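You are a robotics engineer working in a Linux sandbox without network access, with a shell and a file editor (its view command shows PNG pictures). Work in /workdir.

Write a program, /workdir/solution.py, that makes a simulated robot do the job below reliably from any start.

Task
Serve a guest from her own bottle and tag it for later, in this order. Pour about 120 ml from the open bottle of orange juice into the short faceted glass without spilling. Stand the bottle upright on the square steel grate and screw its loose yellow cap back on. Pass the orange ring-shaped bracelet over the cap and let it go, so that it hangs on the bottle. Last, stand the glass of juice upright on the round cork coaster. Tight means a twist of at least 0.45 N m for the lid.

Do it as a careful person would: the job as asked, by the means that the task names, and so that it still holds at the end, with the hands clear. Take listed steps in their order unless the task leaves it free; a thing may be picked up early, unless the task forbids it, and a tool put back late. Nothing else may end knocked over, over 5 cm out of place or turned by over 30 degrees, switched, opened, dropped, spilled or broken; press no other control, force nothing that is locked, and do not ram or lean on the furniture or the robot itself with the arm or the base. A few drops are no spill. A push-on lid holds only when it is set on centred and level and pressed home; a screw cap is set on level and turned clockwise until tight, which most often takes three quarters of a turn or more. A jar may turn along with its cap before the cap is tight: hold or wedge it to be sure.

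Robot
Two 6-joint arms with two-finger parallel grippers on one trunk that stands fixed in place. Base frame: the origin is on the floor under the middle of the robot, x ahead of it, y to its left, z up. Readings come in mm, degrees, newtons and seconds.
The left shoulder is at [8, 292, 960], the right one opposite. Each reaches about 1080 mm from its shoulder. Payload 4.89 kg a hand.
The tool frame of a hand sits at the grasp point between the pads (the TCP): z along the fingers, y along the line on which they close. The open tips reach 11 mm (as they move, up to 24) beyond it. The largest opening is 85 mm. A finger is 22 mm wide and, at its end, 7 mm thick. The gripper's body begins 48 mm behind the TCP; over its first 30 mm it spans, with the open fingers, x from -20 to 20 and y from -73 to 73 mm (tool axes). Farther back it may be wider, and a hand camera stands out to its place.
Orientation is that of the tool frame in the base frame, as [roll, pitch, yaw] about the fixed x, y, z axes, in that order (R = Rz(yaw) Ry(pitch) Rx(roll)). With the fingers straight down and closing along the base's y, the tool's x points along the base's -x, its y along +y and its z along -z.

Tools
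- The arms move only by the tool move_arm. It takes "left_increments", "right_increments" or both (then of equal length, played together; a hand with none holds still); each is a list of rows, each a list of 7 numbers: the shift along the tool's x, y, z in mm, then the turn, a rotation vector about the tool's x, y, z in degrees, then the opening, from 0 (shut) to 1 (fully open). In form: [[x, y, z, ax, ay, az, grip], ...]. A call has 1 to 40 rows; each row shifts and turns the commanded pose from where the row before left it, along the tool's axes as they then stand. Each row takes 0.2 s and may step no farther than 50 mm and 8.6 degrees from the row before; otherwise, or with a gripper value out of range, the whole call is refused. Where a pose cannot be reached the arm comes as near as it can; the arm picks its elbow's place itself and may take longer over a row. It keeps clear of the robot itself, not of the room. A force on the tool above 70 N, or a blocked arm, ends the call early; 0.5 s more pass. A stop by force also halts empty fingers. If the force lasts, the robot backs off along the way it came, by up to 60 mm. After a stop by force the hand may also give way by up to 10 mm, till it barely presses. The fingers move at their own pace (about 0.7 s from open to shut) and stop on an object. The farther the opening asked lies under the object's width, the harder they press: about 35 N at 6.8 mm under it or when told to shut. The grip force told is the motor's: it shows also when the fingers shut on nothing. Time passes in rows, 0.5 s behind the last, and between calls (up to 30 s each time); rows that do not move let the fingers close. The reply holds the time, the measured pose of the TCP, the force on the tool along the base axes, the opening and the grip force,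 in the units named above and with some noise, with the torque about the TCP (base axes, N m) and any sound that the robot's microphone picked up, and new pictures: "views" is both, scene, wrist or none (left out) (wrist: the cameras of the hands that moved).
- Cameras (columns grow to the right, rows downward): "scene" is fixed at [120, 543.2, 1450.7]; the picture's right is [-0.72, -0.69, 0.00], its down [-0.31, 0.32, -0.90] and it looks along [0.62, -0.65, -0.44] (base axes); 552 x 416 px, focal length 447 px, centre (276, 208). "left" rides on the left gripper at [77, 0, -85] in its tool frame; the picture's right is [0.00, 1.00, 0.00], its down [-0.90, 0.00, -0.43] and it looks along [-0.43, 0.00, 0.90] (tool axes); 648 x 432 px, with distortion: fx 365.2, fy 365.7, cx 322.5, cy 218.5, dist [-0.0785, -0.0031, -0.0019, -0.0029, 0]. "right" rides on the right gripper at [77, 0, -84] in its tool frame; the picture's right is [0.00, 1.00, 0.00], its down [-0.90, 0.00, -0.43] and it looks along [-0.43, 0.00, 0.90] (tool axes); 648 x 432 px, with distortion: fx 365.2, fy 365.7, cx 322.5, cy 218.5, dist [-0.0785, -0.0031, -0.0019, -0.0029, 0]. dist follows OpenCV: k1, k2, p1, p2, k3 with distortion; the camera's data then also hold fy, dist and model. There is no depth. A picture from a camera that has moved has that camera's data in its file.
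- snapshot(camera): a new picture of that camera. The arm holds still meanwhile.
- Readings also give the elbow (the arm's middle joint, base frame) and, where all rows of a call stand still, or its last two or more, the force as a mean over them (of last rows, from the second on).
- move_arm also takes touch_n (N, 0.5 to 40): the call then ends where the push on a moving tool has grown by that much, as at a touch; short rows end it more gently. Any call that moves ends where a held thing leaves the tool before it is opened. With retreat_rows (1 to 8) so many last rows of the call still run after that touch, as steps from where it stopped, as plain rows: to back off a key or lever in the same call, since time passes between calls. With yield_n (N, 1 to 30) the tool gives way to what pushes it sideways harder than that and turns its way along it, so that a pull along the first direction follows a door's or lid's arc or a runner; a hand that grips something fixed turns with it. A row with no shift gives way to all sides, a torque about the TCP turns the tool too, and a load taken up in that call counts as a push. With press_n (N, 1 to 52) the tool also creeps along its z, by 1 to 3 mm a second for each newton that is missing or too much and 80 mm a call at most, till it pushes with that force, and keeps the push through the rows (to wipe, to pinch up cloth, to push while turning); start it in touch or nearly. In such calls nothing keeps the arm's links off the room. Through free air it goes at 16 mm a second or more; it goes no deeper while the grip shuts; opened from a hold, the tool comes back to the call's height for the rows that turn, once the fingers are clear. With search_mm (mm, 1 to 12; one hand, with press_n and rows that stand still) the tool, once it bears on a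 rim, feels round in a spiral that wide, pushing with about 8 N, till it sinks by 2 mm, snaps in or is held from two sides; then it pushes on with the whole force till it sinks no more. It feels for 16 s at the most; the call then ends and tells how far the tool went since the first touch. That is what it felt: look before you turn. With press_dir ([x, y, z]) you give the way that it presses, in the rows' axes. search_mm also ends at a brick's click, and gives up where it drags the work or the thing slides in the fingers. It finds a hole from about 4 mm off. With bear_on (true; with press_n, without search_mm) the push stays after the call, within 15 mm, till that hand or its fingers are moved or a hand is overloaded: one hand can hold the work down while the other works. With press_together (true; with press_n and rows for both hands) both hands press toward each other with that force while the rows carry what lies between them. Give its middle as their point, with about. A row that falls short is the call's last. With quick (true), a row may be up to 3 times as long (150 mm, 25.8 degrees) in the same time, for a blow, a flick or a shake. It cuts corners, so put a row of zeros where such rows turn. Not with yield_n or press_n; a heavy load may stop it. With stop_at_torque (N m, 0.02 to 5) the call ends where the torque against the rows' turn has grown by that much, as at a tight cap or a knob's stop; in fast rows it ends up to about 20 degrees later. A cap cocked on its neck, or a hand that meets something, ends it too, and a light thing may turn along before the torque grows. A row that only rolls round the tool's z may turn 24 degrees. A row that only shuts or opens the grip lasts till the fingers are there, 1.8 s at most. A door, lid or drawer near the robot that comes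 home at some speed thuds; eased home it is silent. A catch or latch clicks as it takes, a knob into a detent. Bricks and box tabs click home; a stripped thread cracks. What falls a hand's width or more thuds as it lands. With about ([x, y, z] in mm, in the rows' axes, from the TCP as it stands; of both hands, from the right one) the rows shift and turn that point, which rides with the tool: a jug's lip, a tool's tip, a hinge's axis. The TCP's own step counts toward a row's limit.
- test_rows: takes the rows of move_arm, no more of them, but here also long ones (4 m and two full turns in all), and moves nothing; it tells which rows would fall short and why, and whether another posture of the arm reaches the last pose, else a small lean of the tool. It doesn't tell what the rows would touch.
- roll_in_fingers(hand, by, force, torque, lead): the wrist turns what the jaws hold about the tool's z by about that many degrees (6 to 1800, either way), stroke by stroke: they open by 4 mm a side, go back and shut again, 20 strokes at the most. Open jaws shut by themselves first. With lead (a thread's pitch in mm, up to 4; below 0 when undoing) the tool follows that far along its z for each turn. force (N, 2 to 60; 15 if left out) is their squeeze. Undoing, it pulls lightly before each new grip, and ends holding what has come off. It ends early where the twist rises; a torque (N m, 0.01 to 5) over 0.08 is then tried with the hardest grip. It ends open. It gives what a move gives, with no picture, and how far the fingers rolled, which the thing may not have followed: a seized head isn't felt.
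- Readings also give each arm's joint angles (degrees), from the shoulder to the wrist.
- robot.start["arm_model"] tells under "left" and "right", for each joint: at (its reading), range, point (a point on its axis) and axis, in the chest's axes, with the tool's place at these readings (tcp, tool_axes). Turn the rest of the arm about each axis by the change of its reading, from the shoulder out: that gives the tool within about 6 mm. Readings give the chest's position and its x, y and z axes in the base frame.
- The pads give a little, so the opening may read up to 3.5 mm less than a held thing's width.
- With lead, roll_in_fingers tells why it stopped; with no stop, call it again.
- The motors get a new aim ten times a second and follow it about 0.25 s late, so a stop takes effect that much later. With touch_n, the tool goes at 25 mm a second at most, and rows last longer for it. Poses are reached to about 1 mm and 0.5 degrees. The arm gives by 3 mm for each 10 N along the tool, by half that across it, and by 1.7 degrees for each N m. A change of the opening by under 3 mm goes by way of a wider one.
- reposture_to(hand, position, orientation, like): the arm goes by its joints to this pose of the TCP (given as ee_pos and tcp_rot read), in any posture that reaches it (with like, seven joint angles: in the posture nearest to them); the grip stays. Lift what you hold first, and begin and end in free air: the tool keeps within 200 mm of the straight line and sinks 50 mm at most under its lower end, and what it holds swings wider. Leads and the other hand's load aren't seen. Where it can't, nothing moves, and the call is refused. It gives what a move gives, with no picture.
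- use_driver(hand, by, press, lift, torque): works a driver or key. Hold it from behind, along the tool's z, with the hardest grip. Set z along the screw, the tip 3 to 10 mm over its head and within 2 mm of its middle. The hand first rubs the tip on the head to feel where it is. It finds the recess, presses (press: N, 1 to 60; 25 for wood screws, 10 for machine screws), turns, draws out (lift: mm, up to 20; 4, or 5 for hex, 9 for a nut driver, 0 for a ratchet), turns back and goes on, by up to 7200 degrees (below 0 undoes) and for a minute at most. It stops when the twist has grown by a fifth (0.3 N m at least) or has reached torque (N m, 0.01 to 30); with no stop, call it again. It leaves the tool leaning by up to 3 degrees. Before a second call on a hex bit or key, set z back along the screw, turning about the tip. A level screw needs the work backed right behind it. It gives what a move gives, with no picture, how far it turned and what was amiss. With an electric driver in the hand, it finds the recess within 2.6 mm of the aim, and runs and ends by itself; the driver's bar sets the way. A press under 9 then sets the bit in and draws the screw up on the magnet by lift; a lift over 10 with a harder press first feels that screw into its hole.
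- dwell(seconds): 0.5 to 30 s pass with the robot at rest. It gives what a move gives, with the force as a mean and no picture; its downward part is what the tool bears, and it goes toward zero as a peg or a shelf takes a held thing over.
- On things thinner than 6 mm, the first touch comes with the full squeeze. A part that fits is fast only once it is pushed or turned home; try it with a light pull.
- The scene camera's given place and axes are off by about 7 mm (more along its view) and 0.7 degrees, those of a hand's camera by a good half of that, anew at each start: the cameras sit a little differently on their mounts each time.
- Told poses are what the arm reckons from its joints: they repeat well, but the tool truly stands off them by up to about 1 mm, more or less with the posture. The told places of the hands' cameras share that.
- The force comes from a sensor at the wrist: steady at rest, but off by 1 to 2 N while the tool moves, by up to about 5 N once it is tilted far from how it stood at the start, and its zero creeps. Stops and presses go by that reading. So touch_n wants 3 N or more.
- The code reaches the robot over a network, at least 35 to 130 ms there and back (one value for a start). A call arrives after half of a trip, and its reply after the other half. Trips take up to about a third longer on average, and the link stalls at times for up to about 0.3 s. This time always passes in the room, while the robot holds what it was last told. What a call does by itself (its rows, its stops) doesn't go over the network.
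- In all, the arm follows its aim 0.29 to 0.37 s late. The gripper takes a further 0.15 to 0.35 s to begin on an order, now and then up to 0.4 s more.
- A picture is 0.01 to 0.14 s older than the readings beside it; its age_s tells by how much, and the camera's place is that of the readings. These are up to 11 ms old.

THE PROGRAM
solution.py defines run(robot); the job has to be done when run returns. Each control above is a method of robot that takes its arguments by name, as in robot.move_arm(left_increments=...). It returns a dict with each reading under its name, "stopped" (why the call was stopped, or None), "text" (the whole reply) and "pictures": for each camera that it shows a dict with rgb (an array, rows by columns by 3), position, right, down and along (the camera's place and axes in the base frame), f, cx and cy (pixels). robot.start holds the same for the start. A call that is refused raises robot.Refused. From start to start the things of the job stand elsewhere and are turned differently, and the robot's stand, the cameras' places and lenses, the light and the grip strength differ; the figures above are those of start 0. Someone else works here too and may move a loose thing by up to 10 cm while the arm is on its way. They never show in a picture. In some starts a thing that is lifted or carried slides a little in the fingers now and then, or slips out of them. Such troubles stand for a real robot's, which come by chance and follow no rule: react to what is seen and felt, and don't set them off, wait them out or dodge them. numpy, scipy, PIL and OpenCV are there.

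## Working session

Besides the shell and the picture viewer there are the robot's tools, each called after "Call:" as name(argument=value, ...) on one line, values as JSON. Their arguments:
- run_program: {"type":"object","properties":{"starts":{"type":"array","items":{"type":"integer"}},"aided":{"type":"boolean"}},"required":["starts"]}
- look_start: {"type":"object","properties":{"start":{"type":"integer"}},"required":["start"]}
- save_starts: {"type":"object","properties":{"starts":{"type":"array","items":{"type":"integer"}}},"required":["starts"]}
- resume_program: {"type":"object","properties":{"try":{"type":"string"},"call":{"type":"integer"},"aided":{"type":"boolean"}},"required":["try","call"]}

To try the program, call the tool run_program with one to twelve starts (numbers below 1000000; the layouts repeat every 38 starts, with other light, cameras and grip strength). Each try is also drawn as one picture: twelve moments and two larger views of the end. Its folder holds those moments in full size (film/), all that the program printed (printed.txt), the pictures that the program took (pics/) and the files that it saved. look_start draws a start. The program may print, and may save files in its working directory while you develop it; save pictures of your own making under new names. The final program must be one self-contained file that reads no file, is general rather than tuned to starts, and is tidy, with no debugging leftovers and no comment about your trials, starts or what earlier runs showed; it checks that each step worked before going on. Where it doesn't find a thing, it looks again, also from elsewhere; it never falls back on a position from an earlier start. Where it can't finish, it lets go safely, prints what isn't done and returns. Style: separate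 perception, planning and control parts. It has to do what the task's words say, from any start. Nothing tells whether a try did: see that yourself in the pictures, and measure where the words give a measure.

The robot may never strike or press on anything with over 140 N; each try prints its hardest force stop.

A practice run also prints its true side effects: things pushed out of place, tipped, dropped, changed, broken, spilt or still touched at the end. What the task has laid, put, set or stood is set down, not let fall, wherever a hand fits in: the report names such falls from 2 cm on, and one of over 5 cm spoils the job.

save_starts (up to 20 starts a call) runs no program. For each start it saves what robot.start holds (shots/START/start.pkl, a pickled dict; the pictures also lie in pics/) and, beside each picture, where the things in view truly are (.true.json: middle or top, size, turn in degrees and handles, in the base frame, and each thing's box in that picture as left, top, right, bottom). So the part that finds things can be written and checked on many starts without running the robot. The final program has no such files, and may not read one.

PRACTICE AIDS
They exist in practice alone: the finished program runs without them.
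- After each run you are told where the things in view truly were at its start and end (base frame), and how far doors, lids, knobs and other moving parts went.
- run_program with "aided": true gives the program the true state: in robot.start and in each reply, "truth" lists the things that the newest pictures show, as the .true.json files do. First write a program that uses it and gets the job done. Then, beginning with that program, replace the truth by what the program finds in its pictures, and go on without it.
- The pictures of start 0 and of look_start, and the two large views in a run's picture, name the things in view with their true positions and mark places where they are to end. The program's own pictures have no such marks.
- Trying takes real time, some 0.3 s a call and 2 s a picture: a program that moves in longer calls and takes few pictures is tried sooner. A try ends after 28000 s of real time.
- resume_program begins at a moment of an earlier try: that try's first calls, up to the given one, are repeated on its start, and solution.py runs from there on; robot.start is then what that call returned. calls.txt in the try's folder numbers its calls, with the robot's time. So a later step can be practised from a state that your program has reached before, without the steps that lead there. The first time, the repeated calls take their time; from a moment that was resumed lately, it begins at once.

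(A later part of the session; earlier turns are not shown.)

```bash
cd /workdir; cat src/b_see_things.py
```

```text
# ---- how the things look ----

GLASS_FLOOR = 10.0                  # height of the bottom inside the glass
LABEL_TOP = 132.0
BOTTLE_ORDER = 1.42                 # how square the bottle is; see surface()


def surface(places, angles, radii, heights, order=2.0):
    """Points on upright bodies (N x 4: foot and yaw) where their walls face the given angles.

    Their section is a circle, or with an order under 2 a square with rounded corners.
    """
    if order == 2.0:
        outward = direction(angles)
    else:
        facing = direction(angles - places[:, 3:])
        powers = np.abs(facing) ** (order - 1)
        local = np.sign(facing) * powers / dot(powers, np.abs(facing))[..., None] ** (1 - 1 / order)
        outward = local[..., :1] * direction(places[:, 3:]) + local[..., 1:2] * direction(places[:, 3:] + 90)
    return places[:, None, :3] + np.asarray(radii)[..., None] * outward + np.asarray(heights)[..., None] * UP


def arc(eye, places, radius, height, first, last, count, order=2.0):
    """Level arcs, counter-clockwise; the angles count from the side that faces the camera."""
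    angles = bearing(eye - places[:, :3])[:, None] + np.linspace(first, last, count)
    return surface(places, angles, radius, height, order)


def silhouette(eye, places, profile, count, order=2.0):
    """The outline of upright bodies with a profile of (radius, height), counter-clockwise as seen.

    It comes in two parts: down the left flank, round the foot and up the right; and round the top.
    """
    radii, heights = np.array(profile, float).T
    to_eye = eye - places[:, :3]
    lean = radii + np.gradient(radii, heights) * (to_eye[:, 2:] - heights)
    flank = np.degrees(np.arccos(np.clip(lean / np.hypot(to_eye[:, :1], to_eye[:, 1:2]), -0.99, 0.99)))
    sweep, facing = np.linspace(-1, 1, count + 2), bearing(to_eye)[:, None]
    rings = [*range(len(radii))[::-1], *[0] * count, *range(len(radii))]
    lower = facing + np.hstack([-flank[:, ::-1], flank[:, :1] * sweep[1:-1], flank])
    upper = facing + 180 + (180 - flank[:, -1:]) * sweep
    return [surface(places, lower, radii[rings], heights[rings], order),
            surface(places, upper, radii[-1], heights[-1], order)]


def inner_radius(height):
    """Of the glass, at a height over its foot."""
    return np.interp(height, (GLASS_FLOOR, 56, 62, 90), (26.8, 33.7, 38.5, 39.3))


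def juice_volume(level):
    heights = np.linspace(GLASS_FLOOR, max(level, GLASS_FLOOR), 50)
    return math.pi * np.mean(inner_radius(heights) ** 2) * (heights[-1] - GLASS_FLOOR) / 1000


def juice_curves(eye, places, level):
    return silhouette(eye, places, [(inner_radius(z), z) for z in np.linspace(GLASS_FLOOR, level, 6)], 12)


def rim_curves(eye, places):
    return [arc(eye, places, 40.5, 89.5, 75, 285, 15), arc(eye, places, 40.5, 89.5, -75, 75, 11)]


def glass_curves(eye, places):
    cone = [(28.3 + 0.15 * z, z) for z in range(1, 56, 9)]
    return silhouette(eye, places, cone, 10)[:1] + rim_curves(eye, places)


def served_glass_curves(eye, places):
    return juice_curves(eye, places, 50.0)[:1] + rim_curves(eye, places)


def bottle_curves(eye, places):
    body = [(36.0, 3)] + [(37.2, z) for z in range(15, 130, 14)]
    label_top = arc(eye, places, 37.2, LABEL_TOP, -75, 75, 16, BOTTLE_ORDER)
    return silhouette(eye, places, body, 13, BOTTLE_ORDER)[:1] + [label_top]


def coaster_curves(eye, places):
    return silhouette(eye, places, [(RADIUS["coaster"], 0.5), (RADIUS["coaster"], HEIGHT["coaster"])], 12)


def cap_curves(eye, places):
    side = silhouette(eye, places, [(20.1, 0.4), (20.1, 13.3)], 16)[0]
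    return [side, arc(eye, places, 19.1, 15.0, 110, 250, 15), arc(eye, places, 19.6, 14.4, -60, 60, 9)]


def ring_curves(eye, places):
    hole = [arc(eye, places, 29.0, 13.5, -55, 55, 7), arc(eye, places, 29.0, 0.5, 125, 235, 7)]
    return silhouette(eye, places, [(32.0, 0.5), (32.0, 13.5)], 12) + hole


def grate_curves(eye, places):
    """Lines along its bars."""
    poses, span = frame(places[:, :3], places[:, 3]), np.linspace(-GRATE_SIDE / 2, GRATE_SIDE / 2, 9)
    return [transform(poses, np.array([(x, 0.93 * y, HEIGHT["grate"]) for x in span])) for y in span[::2]]


# How a thing is known in a picture: the curves that its edges run along; arcs (radius, height,
# half their angle) on which it is warm in colour and beside it; the step of the search; the
# yaws that look different; the finest blur that its edges are matched at; the least score.
Look = namedtuple("Look", "curves warm cold step yaws finest least")
LOOKS = {
    "bottle": Look(bottle_curves, (38, 9, 50), (62, 0, 60), 8.0, (0, 30, 60), 0.0, 0.3),
    "grate": Look(grate_curves, None, None, 22.0, range(0, 180, 20), 6.0, 0.3),
    "coaster": Look(coaster_curves, (36, 6, 160), (66, 0, 160), 8.0, (0,), 0.0, 0.3),
    "cap": Look(cap_curves, (11, 15, 160), (36, 7, 160), 6.0, (0,), 0.0, 0.3),
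    "ring": Look(ring_curves, (30.5, 7, 160), (12, 7, 160), 6.0, (0,), 0.0, 0.3),
    "glass": Look(glass_curves, None, None, 6.0, (0,), 0.0, 0.17),
    "served glass": Look(served_glass_curves, (26, 25, 50), (55, 0, 90), 6.0, (0,), 0.0, 0.2),
}


def match(name, view, places, blur):
    """How well a view shows the thing at each of the places, with edges blurred by so many mm; NaN if it can't tell."""
    look, scores = LOOKS[name], np.full(len(places), np.nan)
    inside = view.shows(places[:, :3] + 20 * UP, -60)
    if not inside.any():
        return scores
    places = places[inside]
    blur = round(2 * max(blur, look.finest) / np.median(view.pixel_size(places[:, :3]))) / 2
    scores[inside] = view.alignment(look.curves(view.eye, places), blur)
    if look.warm:
        warm, cold = (seen_mean(view.sample(warmth, arc(view.eye, places, radius, height, -half, half, 7)), 0.2)
                      for radius, height, half in (look.warm, look.cold))
        scores[inside] *= np.clip(np.nan_to_num(warm - cold, nan=0.05) / 0.08, 0, 1)
    return scores


def joint_match(name, views, places, blur):
    """The mean match of the views that can tell, counting for less the fewer of them there are."""
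    scores = np.array([match(name, view, places, blur) for view in views])
    return np.nansum(scores, 0) / (np.isfinite(scores).sum(0) + 1) * (2 if len(views) == 1 else 1)


def refine(name, views, place):
    """The nearest place at which the views agree best with the thing's look, and its score."""
    turns = len(LOOKS[name].yaws) > 1

    def places(parameters):
        x, y, yaw = parameters.T if turns else (*parameters.T, 0 * parameters[:, 0])
        return np.column_stack([x, y, np.full(len(x), place.foot[2]), yaw])

    start = [*place.foot[:2], place.yaw][:2 + turns]
    best, score = climb(lambda parameters, blur: joint_match(name, views, places(parameters), blur),
                        start, (0.7, 0.7, 2.0)[:len(start)], (3.0, 1.5, 0.7, 0.3))
    return Place(np.array([*best[:2], place.foot[2]]), best[2] if turns else place.yaw), score


def search(name, views, low, high, height=TABLE):
    """The best place of a thing between two corners of the floor plan, and its score."""
    look = LOOKS[name]
    xs, ys = (np.arange(a, b + look.step, look.step) for a, b in zip(low, high))
    places = np.array(np.meshgrid(xs, ys, [height], look.yaws)).reshape(4, -1).T
    scores, found = joint_match(name, views, places, look.step / 2), []
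    for _ in range(3):
        best = places[scores.argmax()]
        found.append(refine(name, views, Place(best[:3], best[3])))
        scores[np.linalg.norm(places[:, :2] - best[:2], axis=1) < 25] = -np.inf
    return max(found, key=lambda candidate: candidate[1])


def locate(name, view, known, reach):
    """Where one view shows a thing that is at its known place or within reach of it; or None."""
    stayed = refine(name, [view], known)
    moved = search(name, [view], known.foot[:2] - reach, known.foot[:2] + reach, known.foot[2])
    place, score = moved if moved[1] > 1.1 * stayed[1] else stayed
    return place if score >= LOOKS[name].least else None


def looks_the_same(before, after, name, foot):
    """Whether two views from one pose show the same round a flat thing, as far as both of them see it."""
    points = foot + np.insert(grid((2.0, 2.0), int(0.45 * RADIUS[name]) + 4), 2, HEIGHT[name], axis=1)
    a, b = (view.sample(fine_detail, points) for view in (before, after))
    seen = np.isfinite(a + b)
    return seen.mean() < 0.15 or np.corrcoef(a[seen], b[seen])[0, 1] > 0.45


def chip_yaw(views, foot):
    """The side of the bracelet on which its black chip sits."""
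    angles, dark = np.arange(0.0, 360.0, 5.0), []
    for view in views:
        points = foot + 33 * direction(angles[:, None] + (-10, -5, 0, 5, 10)) + 11 * UP
        light = view.sample(red_light, points).mean(1)
        if np.isfinite(light).any():
            dark.append((np.nanmedian(light) - light) / view.pixel_size(foot))
    return angles[np.nansum(dark, 0).argmax()] if dark else 0.0


def level_places(spots, height):
    return np.column_stack([spots, np.tile((height, 0.0), (len(spots), 1))])


def find_collar(view, foot):
    """Where the yellow collar under the thread shows the bottle's foot to be; None if it isn't near there."""
    def score(spots, scale):
        places = level_places(spots, foot[2])
        lower, upper = (view.contrast(warmth, arc(view.eye, places, radius, height, -95, 95, 25), 1.5 + scale)
                        for radius, height in ((20.4, 214.5), (18.7, 219.0)))
        lower, upper = (np.maximum(seen_mean(np.clip(edge, -0.25, 0.25)), 0) for edge in (lower, -upper))
        return np.sqrt(lower * upper)

    best, value = climb(score, foot[:2], (1.0, 1.0), (0.7, 0.15), 14)
    return np.append(best, foot[2]) if value > 0.06 else None


def trial_places(view, thing, offsets):
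    """The camera in a held thing's own frame, and the thing's places there if it is off by each of the offsets."""
    return transform(np.linalg.inv(thing), view.eye[None])[0], np.insert(offsets, 3, 0.0, axis=1)


def offset_in_hand(name, view, thing, axis, span):
    """How far, within a span along one of its own axes, a held thing is seen to be from its supposed pose."""
    steps = np.arange(*span, 0.2)
    eye, places = trial_places(view, thing, steps[:, None] * axis)
    if name == "bottle":
        label_top = transform(thing, arc(eye, places, 37.2, LABEL_TOP, -12, 12, 21, BOTTLE_ORDER))
        scores = seen_mean(np.clip(view.contrast(redness, label_top, 3.0), -0.1, 0.1)) / 0.1
    else:
        scores = view.alignment([transform(thing, part) for part in LOOKS[name].curves(eye, places)], 1.0)
    scores = np.nan_to_num(scores)
    return np.average(steps, weights=np.maximum(scores - 0.9 * scores.max(), 1e-9)), scores.max()


def label_slide(view, bottle):
    """How far down the held bottle's white label begins, and whether it is in the picture at all."""
    slides = np.arange(8.0, -40.0, -0.5)
    eye, places = trial_places(view, bottle, slides[:, None] * UP)
    rows = transform(bottle, arc(eye, places, 37.2, LABEL_TOP, -10, 10, 21, BOTTLE_ORDER))
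    colour = view.sample(redness, rows, 1.5)
    seen = np.isfinite(colour).mean(1) > 0.3
    if seen.sum() < 8:
        return 0.0, False
    slides, colour = slides[seen], np.nanquantile(colour[seen], 0.8, axis=1)
    ahead = np.array([colour[i:i + 8].max() for i in range(len(colour) - 2)])
    white = ahead.min()
    if white > 0.12 or colour[:ahead.argmin() + 1].max() < white + 0.07:
        return slides[-1], False
    return slides[np.argmax(ahead < white + 0.05)], True


def slide_in_hand(name, view, thing):
    """How far a held thing is seen to have slid along its upright, and whether it still sits well enough."""
    slide, sits_well = 0.0, True
    if name == "bottle":
        slide, sits_well = label_slide(view, thing)
    elif name != "glass":
        slide, score = offset_in_hand(name, view, thing, UP, (-12, 4))
        slide, sits_well = slide * (score > 0.3), score > 0.3 or name == "ring"
    across_view = slide * np.cross(thing[:3, 2], unit(view.tool[:3, 3] - view.eye))
    return slide if np.linalg.norm(across_view) > 2.0 else 0.0, sits_well


def is_upside_down(view, cap):
    """Whether the cap, at that pose if it were upright, shows its hollow side in place of its evenly lit top."""
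    spots = grid((1.0, 1.0), 16)
    spots = spots[np.linalg.norm(spots, axis=1) < 16.5]
    light = view.sample(red_light, transform(cap, np.insert(spots, 2, HEIGHT["cap"], axis=1)), 1.0)
    (x, y), light = spots[np.isfinite(light)].T, light[np.isfinite(light)]
    shading = np.column_stack([x ** 0, x, y, x * x, x * y, y * y])
    return np.std(light - shading @ np.linalg.lstsq(shading, light, rcond=None)[0]) > 0.085


def lies_on_bottle(name, view, foot):
    """Whether a view from above shows the cap on the neck, or the bracelet round it."""
    if name == "cap":
        place, score = refine(name, [view], Place(foot + SEAT[name] * UP, 0.0))
        return score > 0.45 and gap(place.foot, foot) < 6

    def hoops(heights):
        places = level_places(foot[None, :2], foot[2])
        arcs = np.vstack([arc(view.eye, places, 30.5, height, -80, 80, 17) for height in heights])
        return np.median(np.nan_to_num(view.sample(redness, arcs)).max(0))

    return hoops(range(176, 212, 2)) > max(hoops((140, 145, 150)), 0.2) + 0.06


def juice_in_glass(view, foot):
    """How many ml a view from the side shows in the glass."""
    def outline_contrast(places, level, reach):
        lower, top = (view.contrast(warmth, part, reach) for part in juice_curves(view.eye, places, level))
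        return seen_mean(np.clip(lower, -0.3, 0.3)), seen_mean(np.clip(top[:, 2:-2], -0.3, 0.3))

    def best_level(place, levels, reach):
        scores = np.nan_to_num([sum(outline_contrast(place, level, reach))[0] for level in levels])
        return levels[scores.argmax()], scores.max()

    place = level_places(foot[None, :2], foot[2])
    level, score = best_level(place, np.arange(GLASS_FLOOR + 1, 88.0, 1.0), 4.0)
    if score < 0.15:
        return 0.0
    best, _ = climb(lambda spots, scale: outline_contrast(level_places(spots, foot[2]), level, 1 + 2 * scale)[0],
                    foot[:2], (1.0, 1.0), (1.0, 0.3))
    levels = np.arange(max(level - 5, GLASS_FLOOR + 0.2), level + 5, 0.25)
    return juice_volume(best_level(level_places(best[None], foot[2]), levels, 1.5)[0])


def solid_of(name, pose):
    """Points whose hull encloses a thing."""
    if name == "grate":
        corners = np.array(list(itertools.product((-1, 1), (-1, 1), (0, 1))))
        return transform(pose, corners * [GRATE_SIDE / 2 + 4, GRATE_SIDE / 2 + 4, HEIGHT[name]])
    rings = [(45, 0), (45, 160), (24, 238)] if name == "bottle" else [(RADIUS[name] + 3, z) for z in (0, HEIGHT[name])]
    return transform(pose, np.vstack([radius * direction(np.arange(0.0, 360, 20)) + z * UP for radius, z in rings]))
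```

```bash
cd /workdir; cat src/c_plan_core.py
```

```text
# ======================================================================================
# Planning
# ======================================================================================

# The shoulders are level with the counter, which curves round to the left one: a wider outward
# swing than this would bring a shoulder's housing against its edge.
OUTWARD_SWING = {"left": -20.0, "right": -45.0}


class ArmModel:
    """Closed-form kinematics of one arm, read off the robot's own description of it.

    The wrist has two postures.  Plain, it reaches farthest with the fingers pointing down;
    flipped, it stays above a level tool, which is how things are taken from the side.
    """

    def __init__(self, start, side):
        model, used = start["arm_model"][side], [0, 1, 3, 4, 5, 6]
        chest = np.array(start["chest position"], float)
        points = np.array(model["point"])[used] + chest
        axes = unit(np.array(model["axis"])[used])
        tcp, tool = np.array(model["tcp"]) + chest, np.array(model["tool_axes"]).T
        normal = axes[1]
        self.limits = np.array(model["range"])[used]
        self.middle = self.limits.mean(1)
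        self.limits[0, 0] = OUTWARD_SWING[side]
        self.base = points[0]
        self.hand_length = (tcp - points[4]) @ tool[:, 2]
        wrist = tcp - self.hand_length * tool[:, 2]
        self.offsets = (np.vstack([points[1:4], wrist]) - self.base) @ normal
        self.wrist_link = (wrist - points[4]) @ axes[4]
        upper, fore = (v - (v @ normal) * normal for v in np.diff(points[1:4], axis=0))
        self.upper, self.fore = np.linalg.norm(upper), np.linalg.norm(fore)
        self.handed = np.sign(np.cross(normal, UP) @ (wrist - self.base))
        self.plain = np.sign(np.cross(normal, tool[:, 2]) @ axes[4])
        self.senses = np.sign([axes[0] @ UP, 1, axes[2] @ normal, axes[3] @ normal, 1, axes[5] @ tool[:, 2]])
        self.zero = np.array(model["at"])[used] - self._angles(normal, upper, fore, axes[4], tool)

    def _angles(self, normal, upper, fore, wrist_axis, tool):
        def angle(a, b, axis):
            return np.degrees(np.arctan2(dot(np.cross(a, b), axis), dot(a, b)))

        x, z = tool[..., 0], tool[..., 2]
        return self.senses * np.stack([
            bearing(normal), angle(UP, upper, normal), angle(upper, fore, normal),
            angle(fore, wrist_axis, normal), angle(normal, z, wrist_axis), angle(wrist_axis, x, z)], -1)

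    def solve(self, poses, flipped):
        """Joint angles (NaN where out of reach) and the corners of the arm from shoulder to wrist."""
        z = poses[..., :3, 2]
        wrist = poses[..., :3, 3] - self.hand_length * z
        out = wrist - self.base
        with np.errstate(invalid="ignore"):
            radius = np.hypot(out[..., 0], out[..., 1])
            swing = np.degrees(np.arccos(self.offsets[3] / np.where(radius > 170, radius, np.nan)))
            normal = direction(bearing(out) + self.handed * swing)
            wrist_axis = unit(np.cross(normal, z)) * self.plain * (-1 if flipped else 1)
            span = out - self.wrist_link * wrist_axis - self.offsets[3] * normal
            length = np.linalg.norm(span, axis=-1, keepdims=True)
            along = (self.upper ** 2 - self.fore ** 2 + length ** 2) / (2 * length)
            rise = np.sqrt(self.upper ** 2 - along ** 2)
            upper = (along * span - self.handed * rise * np.cross(normal, span)) / length
            joints = self.zero + self._angles(normal, upper, span - upper, wrist_axis, poses[..., :3, :3])
            joints = self.middle + wrap(joints - self.middle)
        planar = [0 * upper, upper, upper, span, span]
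        corners = [self.base + v + self.offsets[i] * normal for v, i in zip(planar, (0, 0, 1, 2, 3))]
        return joints, np.stack(corners + [wrist], -2)


def _link_balls():
    """Balls along the arm: the weights of its corners for each, and the radii."""
    rows, radii = [], []
    for link, first, count, radius in ((0, 0.25, 5, 58.0), (2, 0, 8, 46.0), (3, 0, 3, 52.0), (4, 0.5, 2, 52.0)):
        for t in np.linspace(first, 1, count):
            rows.append((1 - t) * np.eye(6)[link] + t * np.eye(6)[link + 1])
            radii.append(radius)
    return np.array(rows), np.array(radii)


LINK_WEIGHTS, LINK_RADII = _link_balls()
UPPER_ARM_BALLS = 5
LONG_LINK_BALLS = 11                # those of the upper arm and forearm, which the hand may hit


def hand_balls(opening):
    """Balls (x, y, z, radius) that fill the gripper and its camera, in the tool frame."""
    tip, half = tip_reach(opening), opening / 2
    pairs = [(7, half + 4, tip - 4, 4), (-7, half + 4, tip - 4, 4), (0, half + 8, tip - 22, 11),
             (0, half + 14, tip - 42, 15), (0, half / 2 + 33, -58, 19), (0, 20, -68, 20),
             (-46, 8, -92, 9), (-46, 8, -108, 9)]
    singles = [(0, 0, -105, 38), (0, 0, -135, 39), (0, 0, -170, 41), (0, 0, -205, 42),
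               (55, 0, -108, 11), (83, 0, -96, 22)]
    return np.array(pairs + [(x, -y, z, r) for x, y, z, r in pairs] + singles, float)


def load_balls(name):
    """Points on the outside of a thing, as balls of no size, in its own frame."""
    outline = {"bottle": ((36, 0), (41, 12), (41, 85), (41, 160), (29, 190), (20, 212), (18, 232)),
               "glass": ((30, 0), (42, 60), (42, 90))}.get(name, ((RADIUS[name], 0),))
    around = direction(np.arange(0.0, 360.0, 45.0))
    points = np.vstack([radius * around + height * UP for radius, height in outline])
    return np.column_stack([points, np.zeros(len(points))])


def moved_balls(pose, balls):
    return np.column_stack([transform(pose, balls[:, :3]), balls[:, 3]])


def cylinders_of(name, place):
    """Upright cylinders (x, y, top, radius) that together enclose a standing thing."""
    if name == "bottle":
        parts = [(0, 0, 172, RADIUS[name]), (0, 0, 196, 34), (0, 0, HEIGHT[name], 23)]
    elif name == "grate":
        parts = [(x, y, HEIGHT[name], 21) for x in (-50, 50) for y in (-50, 50)] + [(0, 0, HEIGHT[name], 70)]
    else:
        parts = [(0, 0, HEIGHT[name], RADIUS[name])]
    return moved_balls(frame(*place), np.array(parts, float))


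# A thing in a hand: its name and the tool's pose in the thing's frame.
Load = namedtuple("Load", "name tool")
# All that decides how much room an arm takes, apart from the pose of its tool.
Stance = namedtuple("Stance", "side flipped opening load")


class Room:
    """Tells what arm poses cost: infinite where out of reach or in something's way."""

    POST = (0.0, 0.0, 3000.0, 70.0)  # the robot's own column, as a cylinder

    def __init__(self, models, places, floor=TABLE, balls=np.zeros((0, 4))):
        self.models, self.places, self.floor, self.balls = models, dict(places), floor, balls

    def without(self, *names):
        return Room(self.models, {n: p for n, p in self.places.items() if n not in names}, self.floor, self.balls)

    def having(self, name, place):
        return Room(self.models, {**self.places, name: place}, self.floor, self.balls)

    def beside(self, stance, poses):
        """This room with an arm standing in all of the poses."""
        _, centres, radii = self._body(stance, np.reshape(poses, (-1, 4, 4)))
        balls = np.column_stack([centres.reshape(-1, 3), np.tile(radii, len(centres))])
        return Room(self.models, self.places, self.floor, np.vstack([self.balls, balls[np.isfinite(balls[:, 0])]]))

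    def _body(self, stance, poses):
        joints, corners = self.models[stance.side].solve(poses, stance.flipped)
        balls = hand_balls(stance.opening)
        if stance.load:
            balls = np.vstack([balls, moved_balls(np.linalg.inv(stance.load.tool), load_balls(stance.load.name))])
        centres = np.concatenate([LINK_WEIGHTS @ corners, transform(poses, balls[:, :3])], -2)
        return joints, centres, np.concatenate([LINK_RADII, balls[:, 3]])

    def _strain(self, side, joints):
        limits = self.models[side].limits
        spare = np.minimum(joints - limits[:, 0], limits[:, 1] - joints).min(-1)
        elbow, wrist = joints[..., 2], np.abs(np.sin(np.radians(joints[..., 4])))
        cost = np.maximum(0, 1 - elbow / 40) ** 2 * 4 + np.maximum(0, 1 - wrist / 0.7) ** 2 * 3
        cost += np.maximum(0, 1 - (limits[5, 1] - np.abs(joints[..., 5])) / 16) ** 2 * 2
        return np.where((spare > 3) & (elbow > 9) & (elbow < 152) & (wrist > 0.25), cost, np.inf)

    def in_reach(self, stance, poses):
        return np.isfinite(self._strain(stance.side, self.models[stance.side].solve(poses, stance.flipped)[0]))

    def _crowding(self, centres, radii):
        cylinders = np.vstack([self.POST, *itertools.starmap(cylinders_of, self.places.items())])
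        flat = centres.reshape(-1, 3)
        aside = cdist(flat[:, :2], cylinders[:, :2]) - cylinders[:, 3]
        above = flat[:, 2:] - cylinders[:, 2]
        apart = np.hypot(np.maximum(aside, 0), np.maximum(above, 0)) + np.minimum(np.maximum(aside, above), 0)
        things = (apart.min(1).reshape(len(centres), -1) - radii).min(1)
        table = (centres[..., 2] - radii - self.floor + np.where(radii > 5, -4.0, 1.0))[:, UPPER_ARM_BALLS:]
        links, hand = centres[:, :LONG_LINK_BALLS], centres[:, len(LINK_RADII):]
        own = np.linalg.norm(links[:, :, None] - hand[:, None], axis=-1)
        own = (own - radii[:LONG_LINK_BALLS, None] - radii[len(LINK_RADII):]).min((1, 2))
        robot = own + 10
        if len(self.balls):
            apart = (cdist(flat, self.balls[:, :3]) - self.balls[:, 3]).min(1)
            robot = np.minimum(robot, (apart.reshape(len(centres), -1) - radii).min(1))
        cost = np.maximum(0, 1 - things / 35) ** 2 * 2 + np.maximum(0, 1 - robot / 70) ** 2 * 2
        return np.where((things > 6) & (table.min(1) > 0) & (robot > 20), cost, np.inf)

    def cost(self, stance, ways):
        """The cost of each way (N x K poses): that of its worst pose."""
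        joints, centres, radii = self._body(stance, ways)
        cost = self._strain(stance.side, joints)
        cost[(np.abs(np.diff(joints, axis=1)) > 170).any((1, 2))] = np.inf
        open_ways = np.flatnonzero(np.isfinite(cost).all(1))
        for batch in np.array_split(open_ways, 1 + len(open_ways) * ways.shape[1] // 200):
            if len(batch):
                cost[batch] += self._crowding(np.concatenate(centres[batch]), radii).reshape(len(batch), -1)
        return cost.max(1)

    def leg(self, stance, a, b, swing):
        """Closely spaced poses from a to b, rolling the long way round if the wrist needs it.

        The tool goes straight, or with `swing` the wrist goes on an arc round the shoulder.
        """
        model = self.models[stance.side]

        def poses(twist):
            turn = np.linalg.norm(turn_between(a, b)) + abs(twist)
            count = 2 + int(max(np.linalg.norm(b[:3, 3] - a[:3, 3]) / 20, turn / (4 if swing else 6)))
            path = between(a, b, np.linspace(0, 1, count), twist)
            if swing:
                wrists = (path[:, :3, 3] - model.hand_length * path[:, :3, 2] - model.base) * [1, 1, 0]
                radii, angles = (np.linspace(*ends[[0, -1]], count)
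                                 for ends in (np.linalg.norm(wrists, axis=1), bearing(wrists)))
                path[:, :3, 3] += radii[:, None] * direction(angles) - wrists
            return path

        direct = poses(0.0)
        roll = model.solve(direct, stance.flipped)[0][:, 5]
        jump = np.nansum(np.diff(roll) - wrap(np.diff(roll)))
        if abs(jump) > 180 and not (stance.load and stance.load.name in VESSELS):
            return poses(jump * model.senses[5])
        return direct

    def _risk(self, load, path):
        """What it costs to carry a thing high up, or over the glass."""
        feet = transform(path, np.linalg.inv(load.tool)[None, :3, 3])[:, 0]
        risk = np.sum(feet[:, 2] - TABLE) / (600 if load.name in VESSELS else 3000)
        if "glass" in self.places:
            risk += 0.3 * np.sum(np.linalg.norm((feet - self.places["glass"].foot)[:, :2], axis=1) < 90)
        return risk

    def route(self, stance, start, goal):
        """A free path of closely spaced poses from start to goal, or None."""
        base = self.models[stance.side].base

        def aside(pose, lift, pull):
            return shift(lift * UP - pull * unit((pose[:3, 3] - base) * [1, 1, 0])) @ pose

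        def detours():
            yield []
            for lift, pull in sorted(itertools.product((0, 50, 110, 180, 260, 330), (0, 90, 180, 280)), key=sum)[1:]:
                top = min(start[2, 3], goal[2, 3]) + lift
                yield [aside(pose, max(0, top - pose[2, 3]), pull) for pose in (start, goal)]
            chance = np.random.default_rng(0)
            for tried in range(160):
                middle = shift(chance.normal(0, 130, 3) * [1, 1, 0]) @ between(start, goal, [chance.random()])[0]
                lifts = chance.uniform(0, (200, 300, 200)) * (tried >= 20)
                corners = [aside(pose, lift, chance.uniform(0, 120)) for pose, lift in zip((start, middle, goal), lifts)]
                yield corners if tried >= 20 else [middle]

        ends = self.cost(stance, np.array([[start], [goal]]))
        if not np.isfinite(ends[1]):
            return None
        best, best_cost = None, np.inf
        for tried, (corners, swing) in enumerate(itertools.product(detours(), (False, True))):
            corners = [start] + corners + [goal]
            path = np.concatenate([self.leg(stance, a, b, swing)[1:] for a, b in zip(corners, corners[1:])])
            cost = 0.02 * len(path) + (self._risk(stance.load, path) if stance.load else 0.0)
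            if cost + ends[1] < best_cost:
                away = np.linalg.norm(path[:, :3, 3] - start[:3, 3], axis=1) > (0 if np.isfinite(ends[0]) else 30)
                away[-1] = True
                cost += self.cost(stance, path[None, away.argmax():])[0]
                if cost < best_cost:
                    best, best_cost = path, cost
            if best is not None and tried >= 87:
                break
        return best
```

```bash
cd /workdir; cat src/d_plan_tasks.py
```

```text
# A way to hold a thing: the wrist posture, the tool's pose in the thing's frame, the opening
# before the fingers close, a cost that ranks it, and the sign that the wrist's roll has to keep
# where it is close to its limit and the thing must not be rolled over.
Grip = namedtuple("Grip", "flipped tool opening cost roll", defaults=(0,))
# A grip used by one arm from one heading.
Grasp = namedtuple("Grasp", "cost side grip heading")
Pour = namedtuple("Pour", "cost grasp heading sense watch")
Screw = namedtuple("Screw", "cost side grip first last")
NO_GRASP = Grasp(np.inf, None, None, None)

HEADINGS = np.arange(-180.0, 180.0, 5.0)
WIDTH = {"bottle": 73.5, "glass": 73.0, "cap": 41.0, "ring": 64.0}
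WIDTH_SLACK = 6.0                   # how far from its width the fingers may stop on a thing
CAMERA_IN_TOOL = np.array([77.0, 0.0, -84.0])
LIFT = 34.0                         # how far a thing is raised before it is carried
AWKWARD = 6.0                       # the cost of a step above which things are better moved first
STEEPEST_TILT = 84.0
CAP_PLAY = 0.9                      # how far off the neck's middle the cap still goes on
OVER_ALL_THINGS = TABLE + 245
WORK_AREA = (380.0, -560.0), (1200.0, 600.0)


def side_grip(dip, height, back, cost, roll=0):
    return Grip(roll == 0, tool_pose(dip, True, -back, height), FULL_OPENING, cost, roll)


def top_grip(name, dip, camera_up, cost):
    """A grip on a flat thing with the lowest corner of the pads just clear of the counter."""
    tip, sin, cos = tip_reach(WIDTH[name]), math.sin(math.radians(dip)), math.cos(math.radians(dip))
    ahead = 11 * sin - tip * cos - 11 * (dip - 45) / 45
    tool = tool_pose(dip, camera_up, ahead, 2 + tip * sin + 11 * cos)
    return Grip(False, tool, min(FULL_OPENING, WIDTH[name] + 24), cost)


LEVEL_GRIPS = [side_grip(0, 95, 0, 0.0), side_grip(0, 95, 6, 1.0)]
GRIPS = {
    "bottle": LEVEL_GRIPS + [side_grip(22, 105, 7, 2.0, roll) for roll in (-1, 1)],
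    "glass": [side_grip(16, 41, 5, 0.0), side_grip(12, 44, 5, 0.5), side_grip(8, 47, 6, 1.2),
              side_grip(28, 40, 11, 3.0, -1), side_grip(28, 40, 11, 3.0, 1)],
    "cap": [top_grip("cap", 90, False, 0.0), top_grip("cap", 75, False, 1.0), top_grip("cap", 60, False, 2.0),
            top_grip("cap", 45, True, 4.0)],
    "ring": [top_grip("ring", 90, False, 0.0), top_grip("ring", 75, False, 0.5), top_grip("ring", 60, False, 1.0),
             top_grip("ring", 48, True, 2.0), top_grip("ring", 38, True, 3.0)],
}


def approach(name, tool):
    """Tool poses in the thing's frame, from where the hand has a good look up to the grip."""
    if HEIGHT[name] < 20:
        steps = [(0, 0, 75), (0, 0, 35), (0, 0, 0)]
    else:
        steps = [(-125, 0, 50 if name == "bottle" else 35), (-75, 0, 0), (-35, 0, 0), (0, 0, 0)]
    return shift(steps) @ tool


def handling_cost(room, side, name, grip, foot, headings):
    """For each heading, the cost of taking the thing from this spot or leaving it there."""
    frames = frame(foot, headings)[:, None]
    under = [n for n in BASES if n in room.places and foot[2] > TABLE + 3 and gap(room.places[n].foot, foot) < RADIUS[n]]
    empty = Stance(side, grip.flipped, grip.opening, None)
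    loaded = Stance(side, grip.flipped, WIDTH[name], Load(name, grip.tool))
    room = room.without(name)
    cost = grip.cost + room.without(*under).cost(empty, frames @ approach(name, grip.tool))
    if grip.roll:
        cost[room.models[side].solve(frames[:, 0] @ grip.tool, grip.flipped)[0][:, 5] * grip.roll < 0] = np.inf
    possible = np.isfinite(cost)
    cost[possible] += 0.3 * room.cost(loaded, frames[possible] @ shift(LIFT * UP) @ grip.tool)
    return cost


def plan_grasp(room, side, name, grip, near=None):
    """The best heading, near a given one if any, to take a thing from.

    The bottle is taken by its flats and the bracelet beside its chip.
    """
    place = room.places[name]
    if name == "bottle":
        skew = np.repeat(np.arange(-15.0, 16.0, 5.0), 4)
        headings, extra = wrap(place.yaw + np.tile([0, 90, 180, 270], 7) + skew), (skew / 7) ** 2
    elif name == "ring":
        headings, extra = HEADINGS, np.maximum(0, np.abs(wrap(HEADINGS - place.yaw, 180)) - 40) / 15
    else:
        headings, extra = HEADINGS, 0.0
    if near is not None:
        turn = np.abs(wrap(headings - near))
        extra = extra + np.where(turn < 16, turn / 50, np.inf)
    return cheapest(room, side, grip, place.foot, headings,
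                    handling_cost(room, side, name, grip, place.foot, headings) + extra)


def plan_setting_down(room, side, name, grip, foot, extra=0.0):
    return cheapest(room, side, grip, foot, HEADINGS, handling_cost(room, side, name, grip, foot, HEADINGS) + extra)


def cheapest(room, side, grip, foot, headings, costs):
    """The grasp of least cost; among equals, the one that points most nearly away from the shoulder."""
    costs = costs + np.abs(wrap(headings - bearing(foot - room.models[side].base))) / 300
    best = int(np.argmin(costs))
    return Grasp(costs[best], side, grip, headings[best]) if np.isfinite(costs[best]) else NO_GRASP


def least(plans):
    return min(plans, key=lambda plan: plan.cost, default=NO_GRASP)


def plan_move(room, name, foot, sides=SIDES):
    """The grasp with which one arm takes a thing and also gets it to the foot point."""
    def both_ends(side, grip):
        grasp = plan_grasp(room, side, name, grip)
        if not np.isfinite(grasp.cost):
            return NO_GRASP
        return grasp._replace(cost=grasp.cost + plan_setting_down(room, side, name, grip, foot).cost)

    return least(both_ends(side, grip) for side in sides for grip in GRIPS[name])


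def elbow_room(room, name, spots):
    """How far a thing at each of the spots would be from the nearest other one."""
    return np.min([np.linalg.norm(spots[..., :2] - p.foot[:2], axis=-1) - RADIUS[n] - RADIUS[name]
                   for n, p in room.places.items() if n != name], axis=0)


def free_spots(room, name, count=24):
    """Clear spots among the things, hence on the counter, roomy and central ones first."""
    feet = np.array([p.foot[:2] for p in room.places.values()])
    walls = ConvexHull(feet, qhull_options="QJ").equations
    spots = np.array(list(itertools.product(np.arange(520.0, 1000.0, 30.0), np.arange(-360.0, 361.0, 30.0))))
    spots = spots[(spots @ walls[:, :2].T + walls[:, 2]).max(1) < 40]
    space = elbow_room(room, name, spots)
    rank = np.linalg.norm(spots - (820, 0), axis=1) - 2 * np.minimum(space, 90)
    chosen = []
    for spot in spots[space > 20][np.argsort(rank[space > 20])]:
        if len(chosen) < count and all(gap(spot, c) > 50 for c in chosen):
            chosen.append(np.append(spot, TABLE))
    return chosen


def plan_relay(room, name, judge, good_enough=4.0):
    """A spot to move a thing to so that the next step, which `judge` prices, becomes possible."""
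    best_cost, best_spot = np.inf, None
    for tried, spot in enumerate(free_spots(room, name)):
        move = plan_move(room, name, spot)
        if move.cost < best_cost:
            heading = plan_setting_down(room, move.side, name, move.grip, spot).heading
            after = judge(room.having(name, Place(spot, heading)))
            if move.cost + after < best_cost:
                best_cost, best_spot = move.cost + after, spot
            if after < good_enough / 2:
                break
        if best_spot is not None and tried >= 7:
            break
    return best_cost, best_spot


def pouring_frames(glass, heading, sense, tilts):
    """Poses of the bottle as it tips sideways (sense +1: to the left of the heading) over the glass."""
    tilts = np.asarray(tilts, float)
    rad = np.radians(tilts)
    clear = LIFT + BOTTLE_MOUTH * np.cos(rad) + (37 - MOUTH_RADIUS) * np.sin(rad)
    back = np.interp(tilts, (0, 30, 55, 65), (110, 65, 18, 6))
    lip = np.stack([0 * tilts, -sense * back, np.maximum(clear, HEIGHT["glass"] + 32)], -1)
    tipped = shift(lip) @ spin((1, 0, 0), -sense * tilts) @ shift((0, -sense * MOUTH_RADIUS, -BOTTLE_MOUTH))
    return frame(glass, np.asarray(heading)[..., None]) @ tipped


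def plan_tipping(room, side, grip):
    """Heading and sense of the pour for the arm that has the bottle, and the pose of the hand that watches."""
    glass = room.places["glass"].foot
    room = room.without("bottle")
    pourer = Stance(side, grip.flipped, WIDTH["bottle"], Load("bottle", grip.tool))
    watcher = Stance(other(side), True, FULL_OPENING, None)
    headings = np.arange(-90.0, 91.0, 10.0)
    ways = [(heading, sense) for sense in (1, -1) for heading in headings]
    poses = np.concatenate([pouring_frames(glass, headings, sense, (0, 20, 40, 60, 72, 90)) for sense in (1, -1)])
    poses = poses @ grip.tool
    costs = room.cost(pourer, poses)
    stands = [tool_pose(0, True, -back, 110) for back in (160, 210, 270)]
    posts = np.concatenate([frame(glass, headings) @ stand for stand in stands])
    behind = glass + np.array([90, 130, 170])[:, None, None] * direction(headings)
    clutter = sum((np.linalg.norm((behind - place.foot)[..., :2], axis=-1) < RADIUS[name] + 35).any(0)
                  for name, place in room.places.items() if name in ("cap", "ring", "coaster"))
    best = Pour(np.inf, None, None, None, None)
    for i in np.argsort(costs)[:8]:
        if costs[i] >= best.cost:
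            break
        heading, sense = ways[i]
        slant = np.cos(np.radians(headings - heading - 90 * sense))
        watch = room.beside(pourer, poses[i]).cost(watcher, posts[:, None]) / 2
        watch += np.tile(slant ** 2 + clutter, 3) + np.repeat((0.0, 0.6, 1.5), len(headings))
        if costs[i] + watch.min() < best.cost:
            best = Pour(costs[i] + watch.min(), None, heading, sense, posts[watch.argmin()])
    return best


def pouring_step(history, portion):
    """How much farther to tip, from the (time, tilt, ml) seen so far; None when it is time to stop."""
    times, tilts, amounts = np.array(history[-4:]).T
    flow = max(0.0, np.polyfit(times, amounts, 1)[0]) if len(times) > 1 else 0.0
    missing = portion - amounts[-2:].mean() - 0.9 * flow
    if missing < 2:
        return None
    if amounts[-1] < 3:
        return 3.0 if tilts[-1] < 68 else 1.0
    if missing > 35:
        return 0.5 if flow < 6.0 else 0.0
    return 0.4 if flow < 3.0 and np.ptp(tilts[-3:]) == 0 else 0.0


def top_of(room, name):
    return room.places[name].foot + HEIGHT[name] * UP


def seat_of(room, name):
    return room.places["bottle"].foot + SEAT[name] * UP


def ground_under(room, spot):
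    """The point of the counter, grate or coaster below a spot."""
    for name, radius in (("grate", GRATE_SIDE / 2), ("coaster", RADIUS["coaster"] - 5)):
        if name in room.places:
            x, y, _ = transform(np.linalg.inv(frame(*room.places[name])), spot[None])[0]
            if (max(abs(x), abs(y)) if name == "grate" else math.hypot(x, y)) < radius:
                return np.append(spot[:2], TABLE + HEIGHT[name])
    return np.append(spot[:2], TABLE)


def plan_pour(room):
    """The whole pour with the things where they stand, up to the bottle's place on the grate."""
    def with_grip(side, grip):
        grasp = plan_grasp(room, side, "bottle", grip)
        if not np.isfinite(grasp.cost):
            return NO_GRASP
        pour = plan_tipping(room, side, grip)
        standing = plan_setting_down(room, side, "bottle", grasp.grip, top_of(room, "grate"))
        return pour._replace(cost=pour.cost + grasp.cost + min(standing.cost, 6.0) / 2, grasp=grasp)

    return least(with_grip(side, grip) for side in SIDES for grip in LEVEL_GRIPS)


def plan_strokes(room, side, grip):
    """The widest clockwise sweep of headings in which a hand can turn the cap on a bottle."""
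    ways = frame(seat_of(room, "cap"), HEADINGS)[:, None] @ shift([(0, 0, -4), (0, 0, 35)]) @ grip.tool
    free = room.without("bottle").cost(Stance(side, False, grip.opening, None), ways) < 4.5
    roll = room.models[side].solve(ways[:, 0], False)[0][:, 5]
    first, steps = None, 0
    for i in np.flatnonzero(free):
        n = 0
        while n < 60 and free[i - n - 1] and abs(roll[i - n - 1] - roll[i - n]) < 30:
            n += 1
        if n > steps:
            first, steps = HEADINGS[i], n
    if steps < 7:
        return Screw(np.inf, side, grip, None, None)
    return Screw(grip.cost + 30 / steps, side, grip, first, first - 5.0 * steps)


def plan_holding(room, side):
    return least(plan_grasp(room, side, "bottle", grip) for grip in LEVEL_GRIPS)


def plan_turning(room, side):
    return least(plan_strokes(room, side, grip) for grip in GRIPS["cap"])


def plan_tightening(room):
    """The grasp that holds the bottle, priced with how well the other hand can then turn the cap."""
    def with_holder(side):
        hold = plan_holding(room, side)
        if not np.isfinite(hold.cost):
            return NO_GRASP
        pose = frame(room.places["bottle"].foot, hold.heading) @ hold.grip.tool
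        turn = plan_turning(room.beside(Stance(side, True, WIDTH["bottle"], None), pose), other(side))
        return hold._replace(cost=hold.cost / 2 + turn.cost)

    return least(with_holder(side) for side in SIDES)


def tightening_costs(room):
    """For each heading that the bottle may be set on the grate at, how awkward it gets to tighten the cap."""
    yaws = np.arange(0.0, 90.0, 15.0)
    costs = [min(plan_tightening(room.having("bottle", Place(top_of(room, "grate"), yaw))).cost, 15.0) for yaw in yaws]
    return np.interp(HEADINGS, yaws, costs, period=90.0)


def plan_lowering(room, side, name, grip):
    """The heading at which a hand lowers the cap or the bracelet over the bottle's neck."""
    seat = seat_of(room, name)
    ways = frame(seat, HEADINGS)[:, None] @ shift([(0, 0, 0), (0, 0, 45), (0, 0, 90)]) @ grip.tool
    costs = room.without("bottle", name).cost(Stance(side, False, grip.opening, None), ways)
    return cheapest(room, side, grip, seat, HEADINGS, costs)


def peeking_spot(tool):
    """Where to hold the cap, from the neck's middle, for the hand's camera to see the collar past it."""
    return min(0.0, -72.0 - transform(tool, CAMERA_IN_TOOL[None])[0, 0]), 0.0


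def next_peck(misses):
    """Where, from the neck's supposed middle, the cap most likely goes on after it has caught at the misses."""
    spots = grid((0.25, 0.25), 14)
    odds = np.exp(-0.5 * ((spots / (1.3, 0.8)) ** 2).sum(1))
    for miss in misses:
        odds[np.linalg.norm(spots - miss, axis=1) < CAP_PLAY] *= 0.1
    return spots[((cdist(spots, spots) < CAP_PLAY) @ odds).argmax()]


def plan_fetching(room, name):
    """The grasp that picks the cap or the bracelet up, priced with lowering it over the neck."""
    def with_grip(side, grip):
        grasp = plan_grasp(room, side, name, grip)
        if not np.isfinite(grasp.cost):
            return NO_GRASP
        return grasp._replace(cost=grasp.cost + plan_lowering(room, side, name, grip).cost)

    return least(with_grip(side, grip) for side in SIDES for grip in GRIPS[name])


def plan_handovers(room, side, tool):
    """Ways, best first, to pass on a cap that is held upside down: the giver's pose and the taker's approach."""
    grip = GRIPS["cap"][0]
    spots = np.array(list(itertools.product((520.0, 620.0, 720.0), (-120.0, 0.0, 120.0), (1080.0, 1200.0))))
    turns = np.array(list(itertools.product(np.arange(-180.0, 180.0, 20.0), (65.0, 90.0, 115.0), range(0, 360, 45))))
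    turns = spin(UP, turns[:, 0]) @ spin((0, 1, 0), turns[:, 1]) @ spin(UP, turns[:, 2])
    caps = (shift(spots)[:, None] @ turns).reshape(-1, 4, 4)
    giver = Stance(side, False, WIDTH["cap"], Load("cap", tool))
    receiver = Stance(other(side), False, grip.opening, None)
    over = shift(HEIGHT["cap"] * UP) @ spin((1, 1, 0), 180.0)
    receive = caps[:, None] @ over @ approach("cap", grip.tool)
    costs = room.cost(receiver, receive) + (caps[:, 2, 3] - TABLE) / 200
    possible = np.isfinite(costs)
    costs[possible] += room.cost(giver, caps[possible, None] @ shift([(0, 0, 0), (0, 0, 60)]) @ tool)
    for i in np.argsort(costs)[:np.isfinite(costs).sum()]:
        if np.isfinite(room.beside(giver, caps[i] @ tool).cost(receiver, receive[i, None, :1])[0]):
            yield caps[i] @ tool, receive[i]


def plan_look(room, stance, now, target, pitch, distance):
    """Tool poses, best first, from which the hand's camera sees a point about as asked."""
    headings, poses, extra = np.arange(-180.0, 180.0, 15.0), [], []
    for steeper, farther in itertools.product((0, -10, 10, -20), (1.0, 1.25, 0.85, 1.55)):
        tool = tool_pose(pitch + steeper + (-21 if stance.flipped else 21), stance.flipped)
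        sight = direction(0.0) * math.cos(math.radians(pitch + steeper)) - UP * math.sin(math.radians(pitch + steeper))
        tool[:3, 3] = -distance * farther * sight - tool[:3, :3] @ CAMERA_IN_TOOL
        poses.append(frame(target, headings) @ tool)
        extra += [abs(steeper) / 12 + abs(math.log(farther)) * 5] * len(headings)
    poses = np.concatenate(poses)
    costs = room.cost(stance, poses[:, None]) + extra + np.linalg.norm(poses[:, :3, 3] - now[:3, 3], axis=1) / 600
    costs += np.abs(wrap(np.tile(headings, 16) - bearing(target - room.models[stance.side].base))) / 90
    order = np.argsort(costs)[:np.isfinite(costs).sum()]
    blocked = obstruction(room, transform(poses[order], CAMERA_IN_TOOL[None])[:, 0], target)
    return poses[order[np.argsort(costs[order] + 6 * blocked)]]


def obstruction(room, cameras, target):
    """For each camera, from 0 to 1, how much the bottle or the other arm is in the way of its view of a target."""
    balls = room.balls
    bottle = room.places.get("bottle")
    if bottle and gap(bottle.foot, target) > 60:
        balls = np.vstack([balls, moved_balls(frame(*bottle), load_balls("bottle"))])
    if not len(balls) or not len(cameras):
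        return np.zeros(len(cameras))
    rays = target + np.linspace(0.15, 1, 14)[:, None] * (cameras[:, None] - target)
    clear = (cdist(rays.reshape(-1, 3), balls[:, :3]) - balls[:, 3]).reshape(len(cameras), -1, len(balls))
    return np.clip(1 - clear.min((1, 2)) / 60, 0, 1)


def plan_standing_off(room, stance, now):
    """Poses, best first, that take a held thing out of the way of a look at what is under it."""
    poses = shift(190 * direction(np.arange(0.0, 360.0, 30.0)) + 50 * UP) @ now
    costs = room.cost(stance, poses[:, None])
    return poses[np.argsort(costs)[:np.isfinite(costs).sum()]]


def survey_stops(side, round_):
    """Postures and poses from which a hand's camera sees its half of the counter; others for each round."""
    y, forward, turn = ((170, 0, 0), (60, -50, 15), (300, 30, -20), (200, -90, -10))[round_]
    sign = 1 if side == "left" else -1
    rows = ((False, 430, 1260, 90), (False, 640, 1230, 90), (False, 790, 1200, 70), (True, 620, 1220, 25))
    return [(flipped, frame((x + forward, sign * y - 30, z), sign * turn) @ tool_pose(dip, flipped))
            for flipped, x, z, dip in rows]


def close_to(a, b):
    return np.linalg.norm(a[:3, 3] - b[:3, 3]) < 3 and np.linalg.norm(turn_between(a, b)) < 2


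def raised_pose(side, flipped, x, y, z, heading):
    """A pose of the left hand, or its mirror image for the right one."""
    sign = 1 if side == "left" else -1
    return frame((x, sign * y, z), sign * heading) @ tool_pose(20 if flipped else 90, flipped)


def rest_poses(side, flipped):
    """High and close to the shoulder, clear of all things; the later ones make more room for the other arm."""
    rows = (((560, 420, 1280, 25), (470, 540, 1300, 55), (470, 540, 1480, 55)) if flipped else
            ((360, 320, 1290, 0), (330, 330, 1480, 0)))
    return [raised_pose(side, flipped, *row) for row in rows]


def flipping_pose(side, flipped):
    """Where the wrist changes its posture: far enough inward for the shoulder to swing out as it does."""
    return raised_pose(side, flipped, *((600, 320, 1290, 10) if flipped else (400, 240, 1290, 0)))
```

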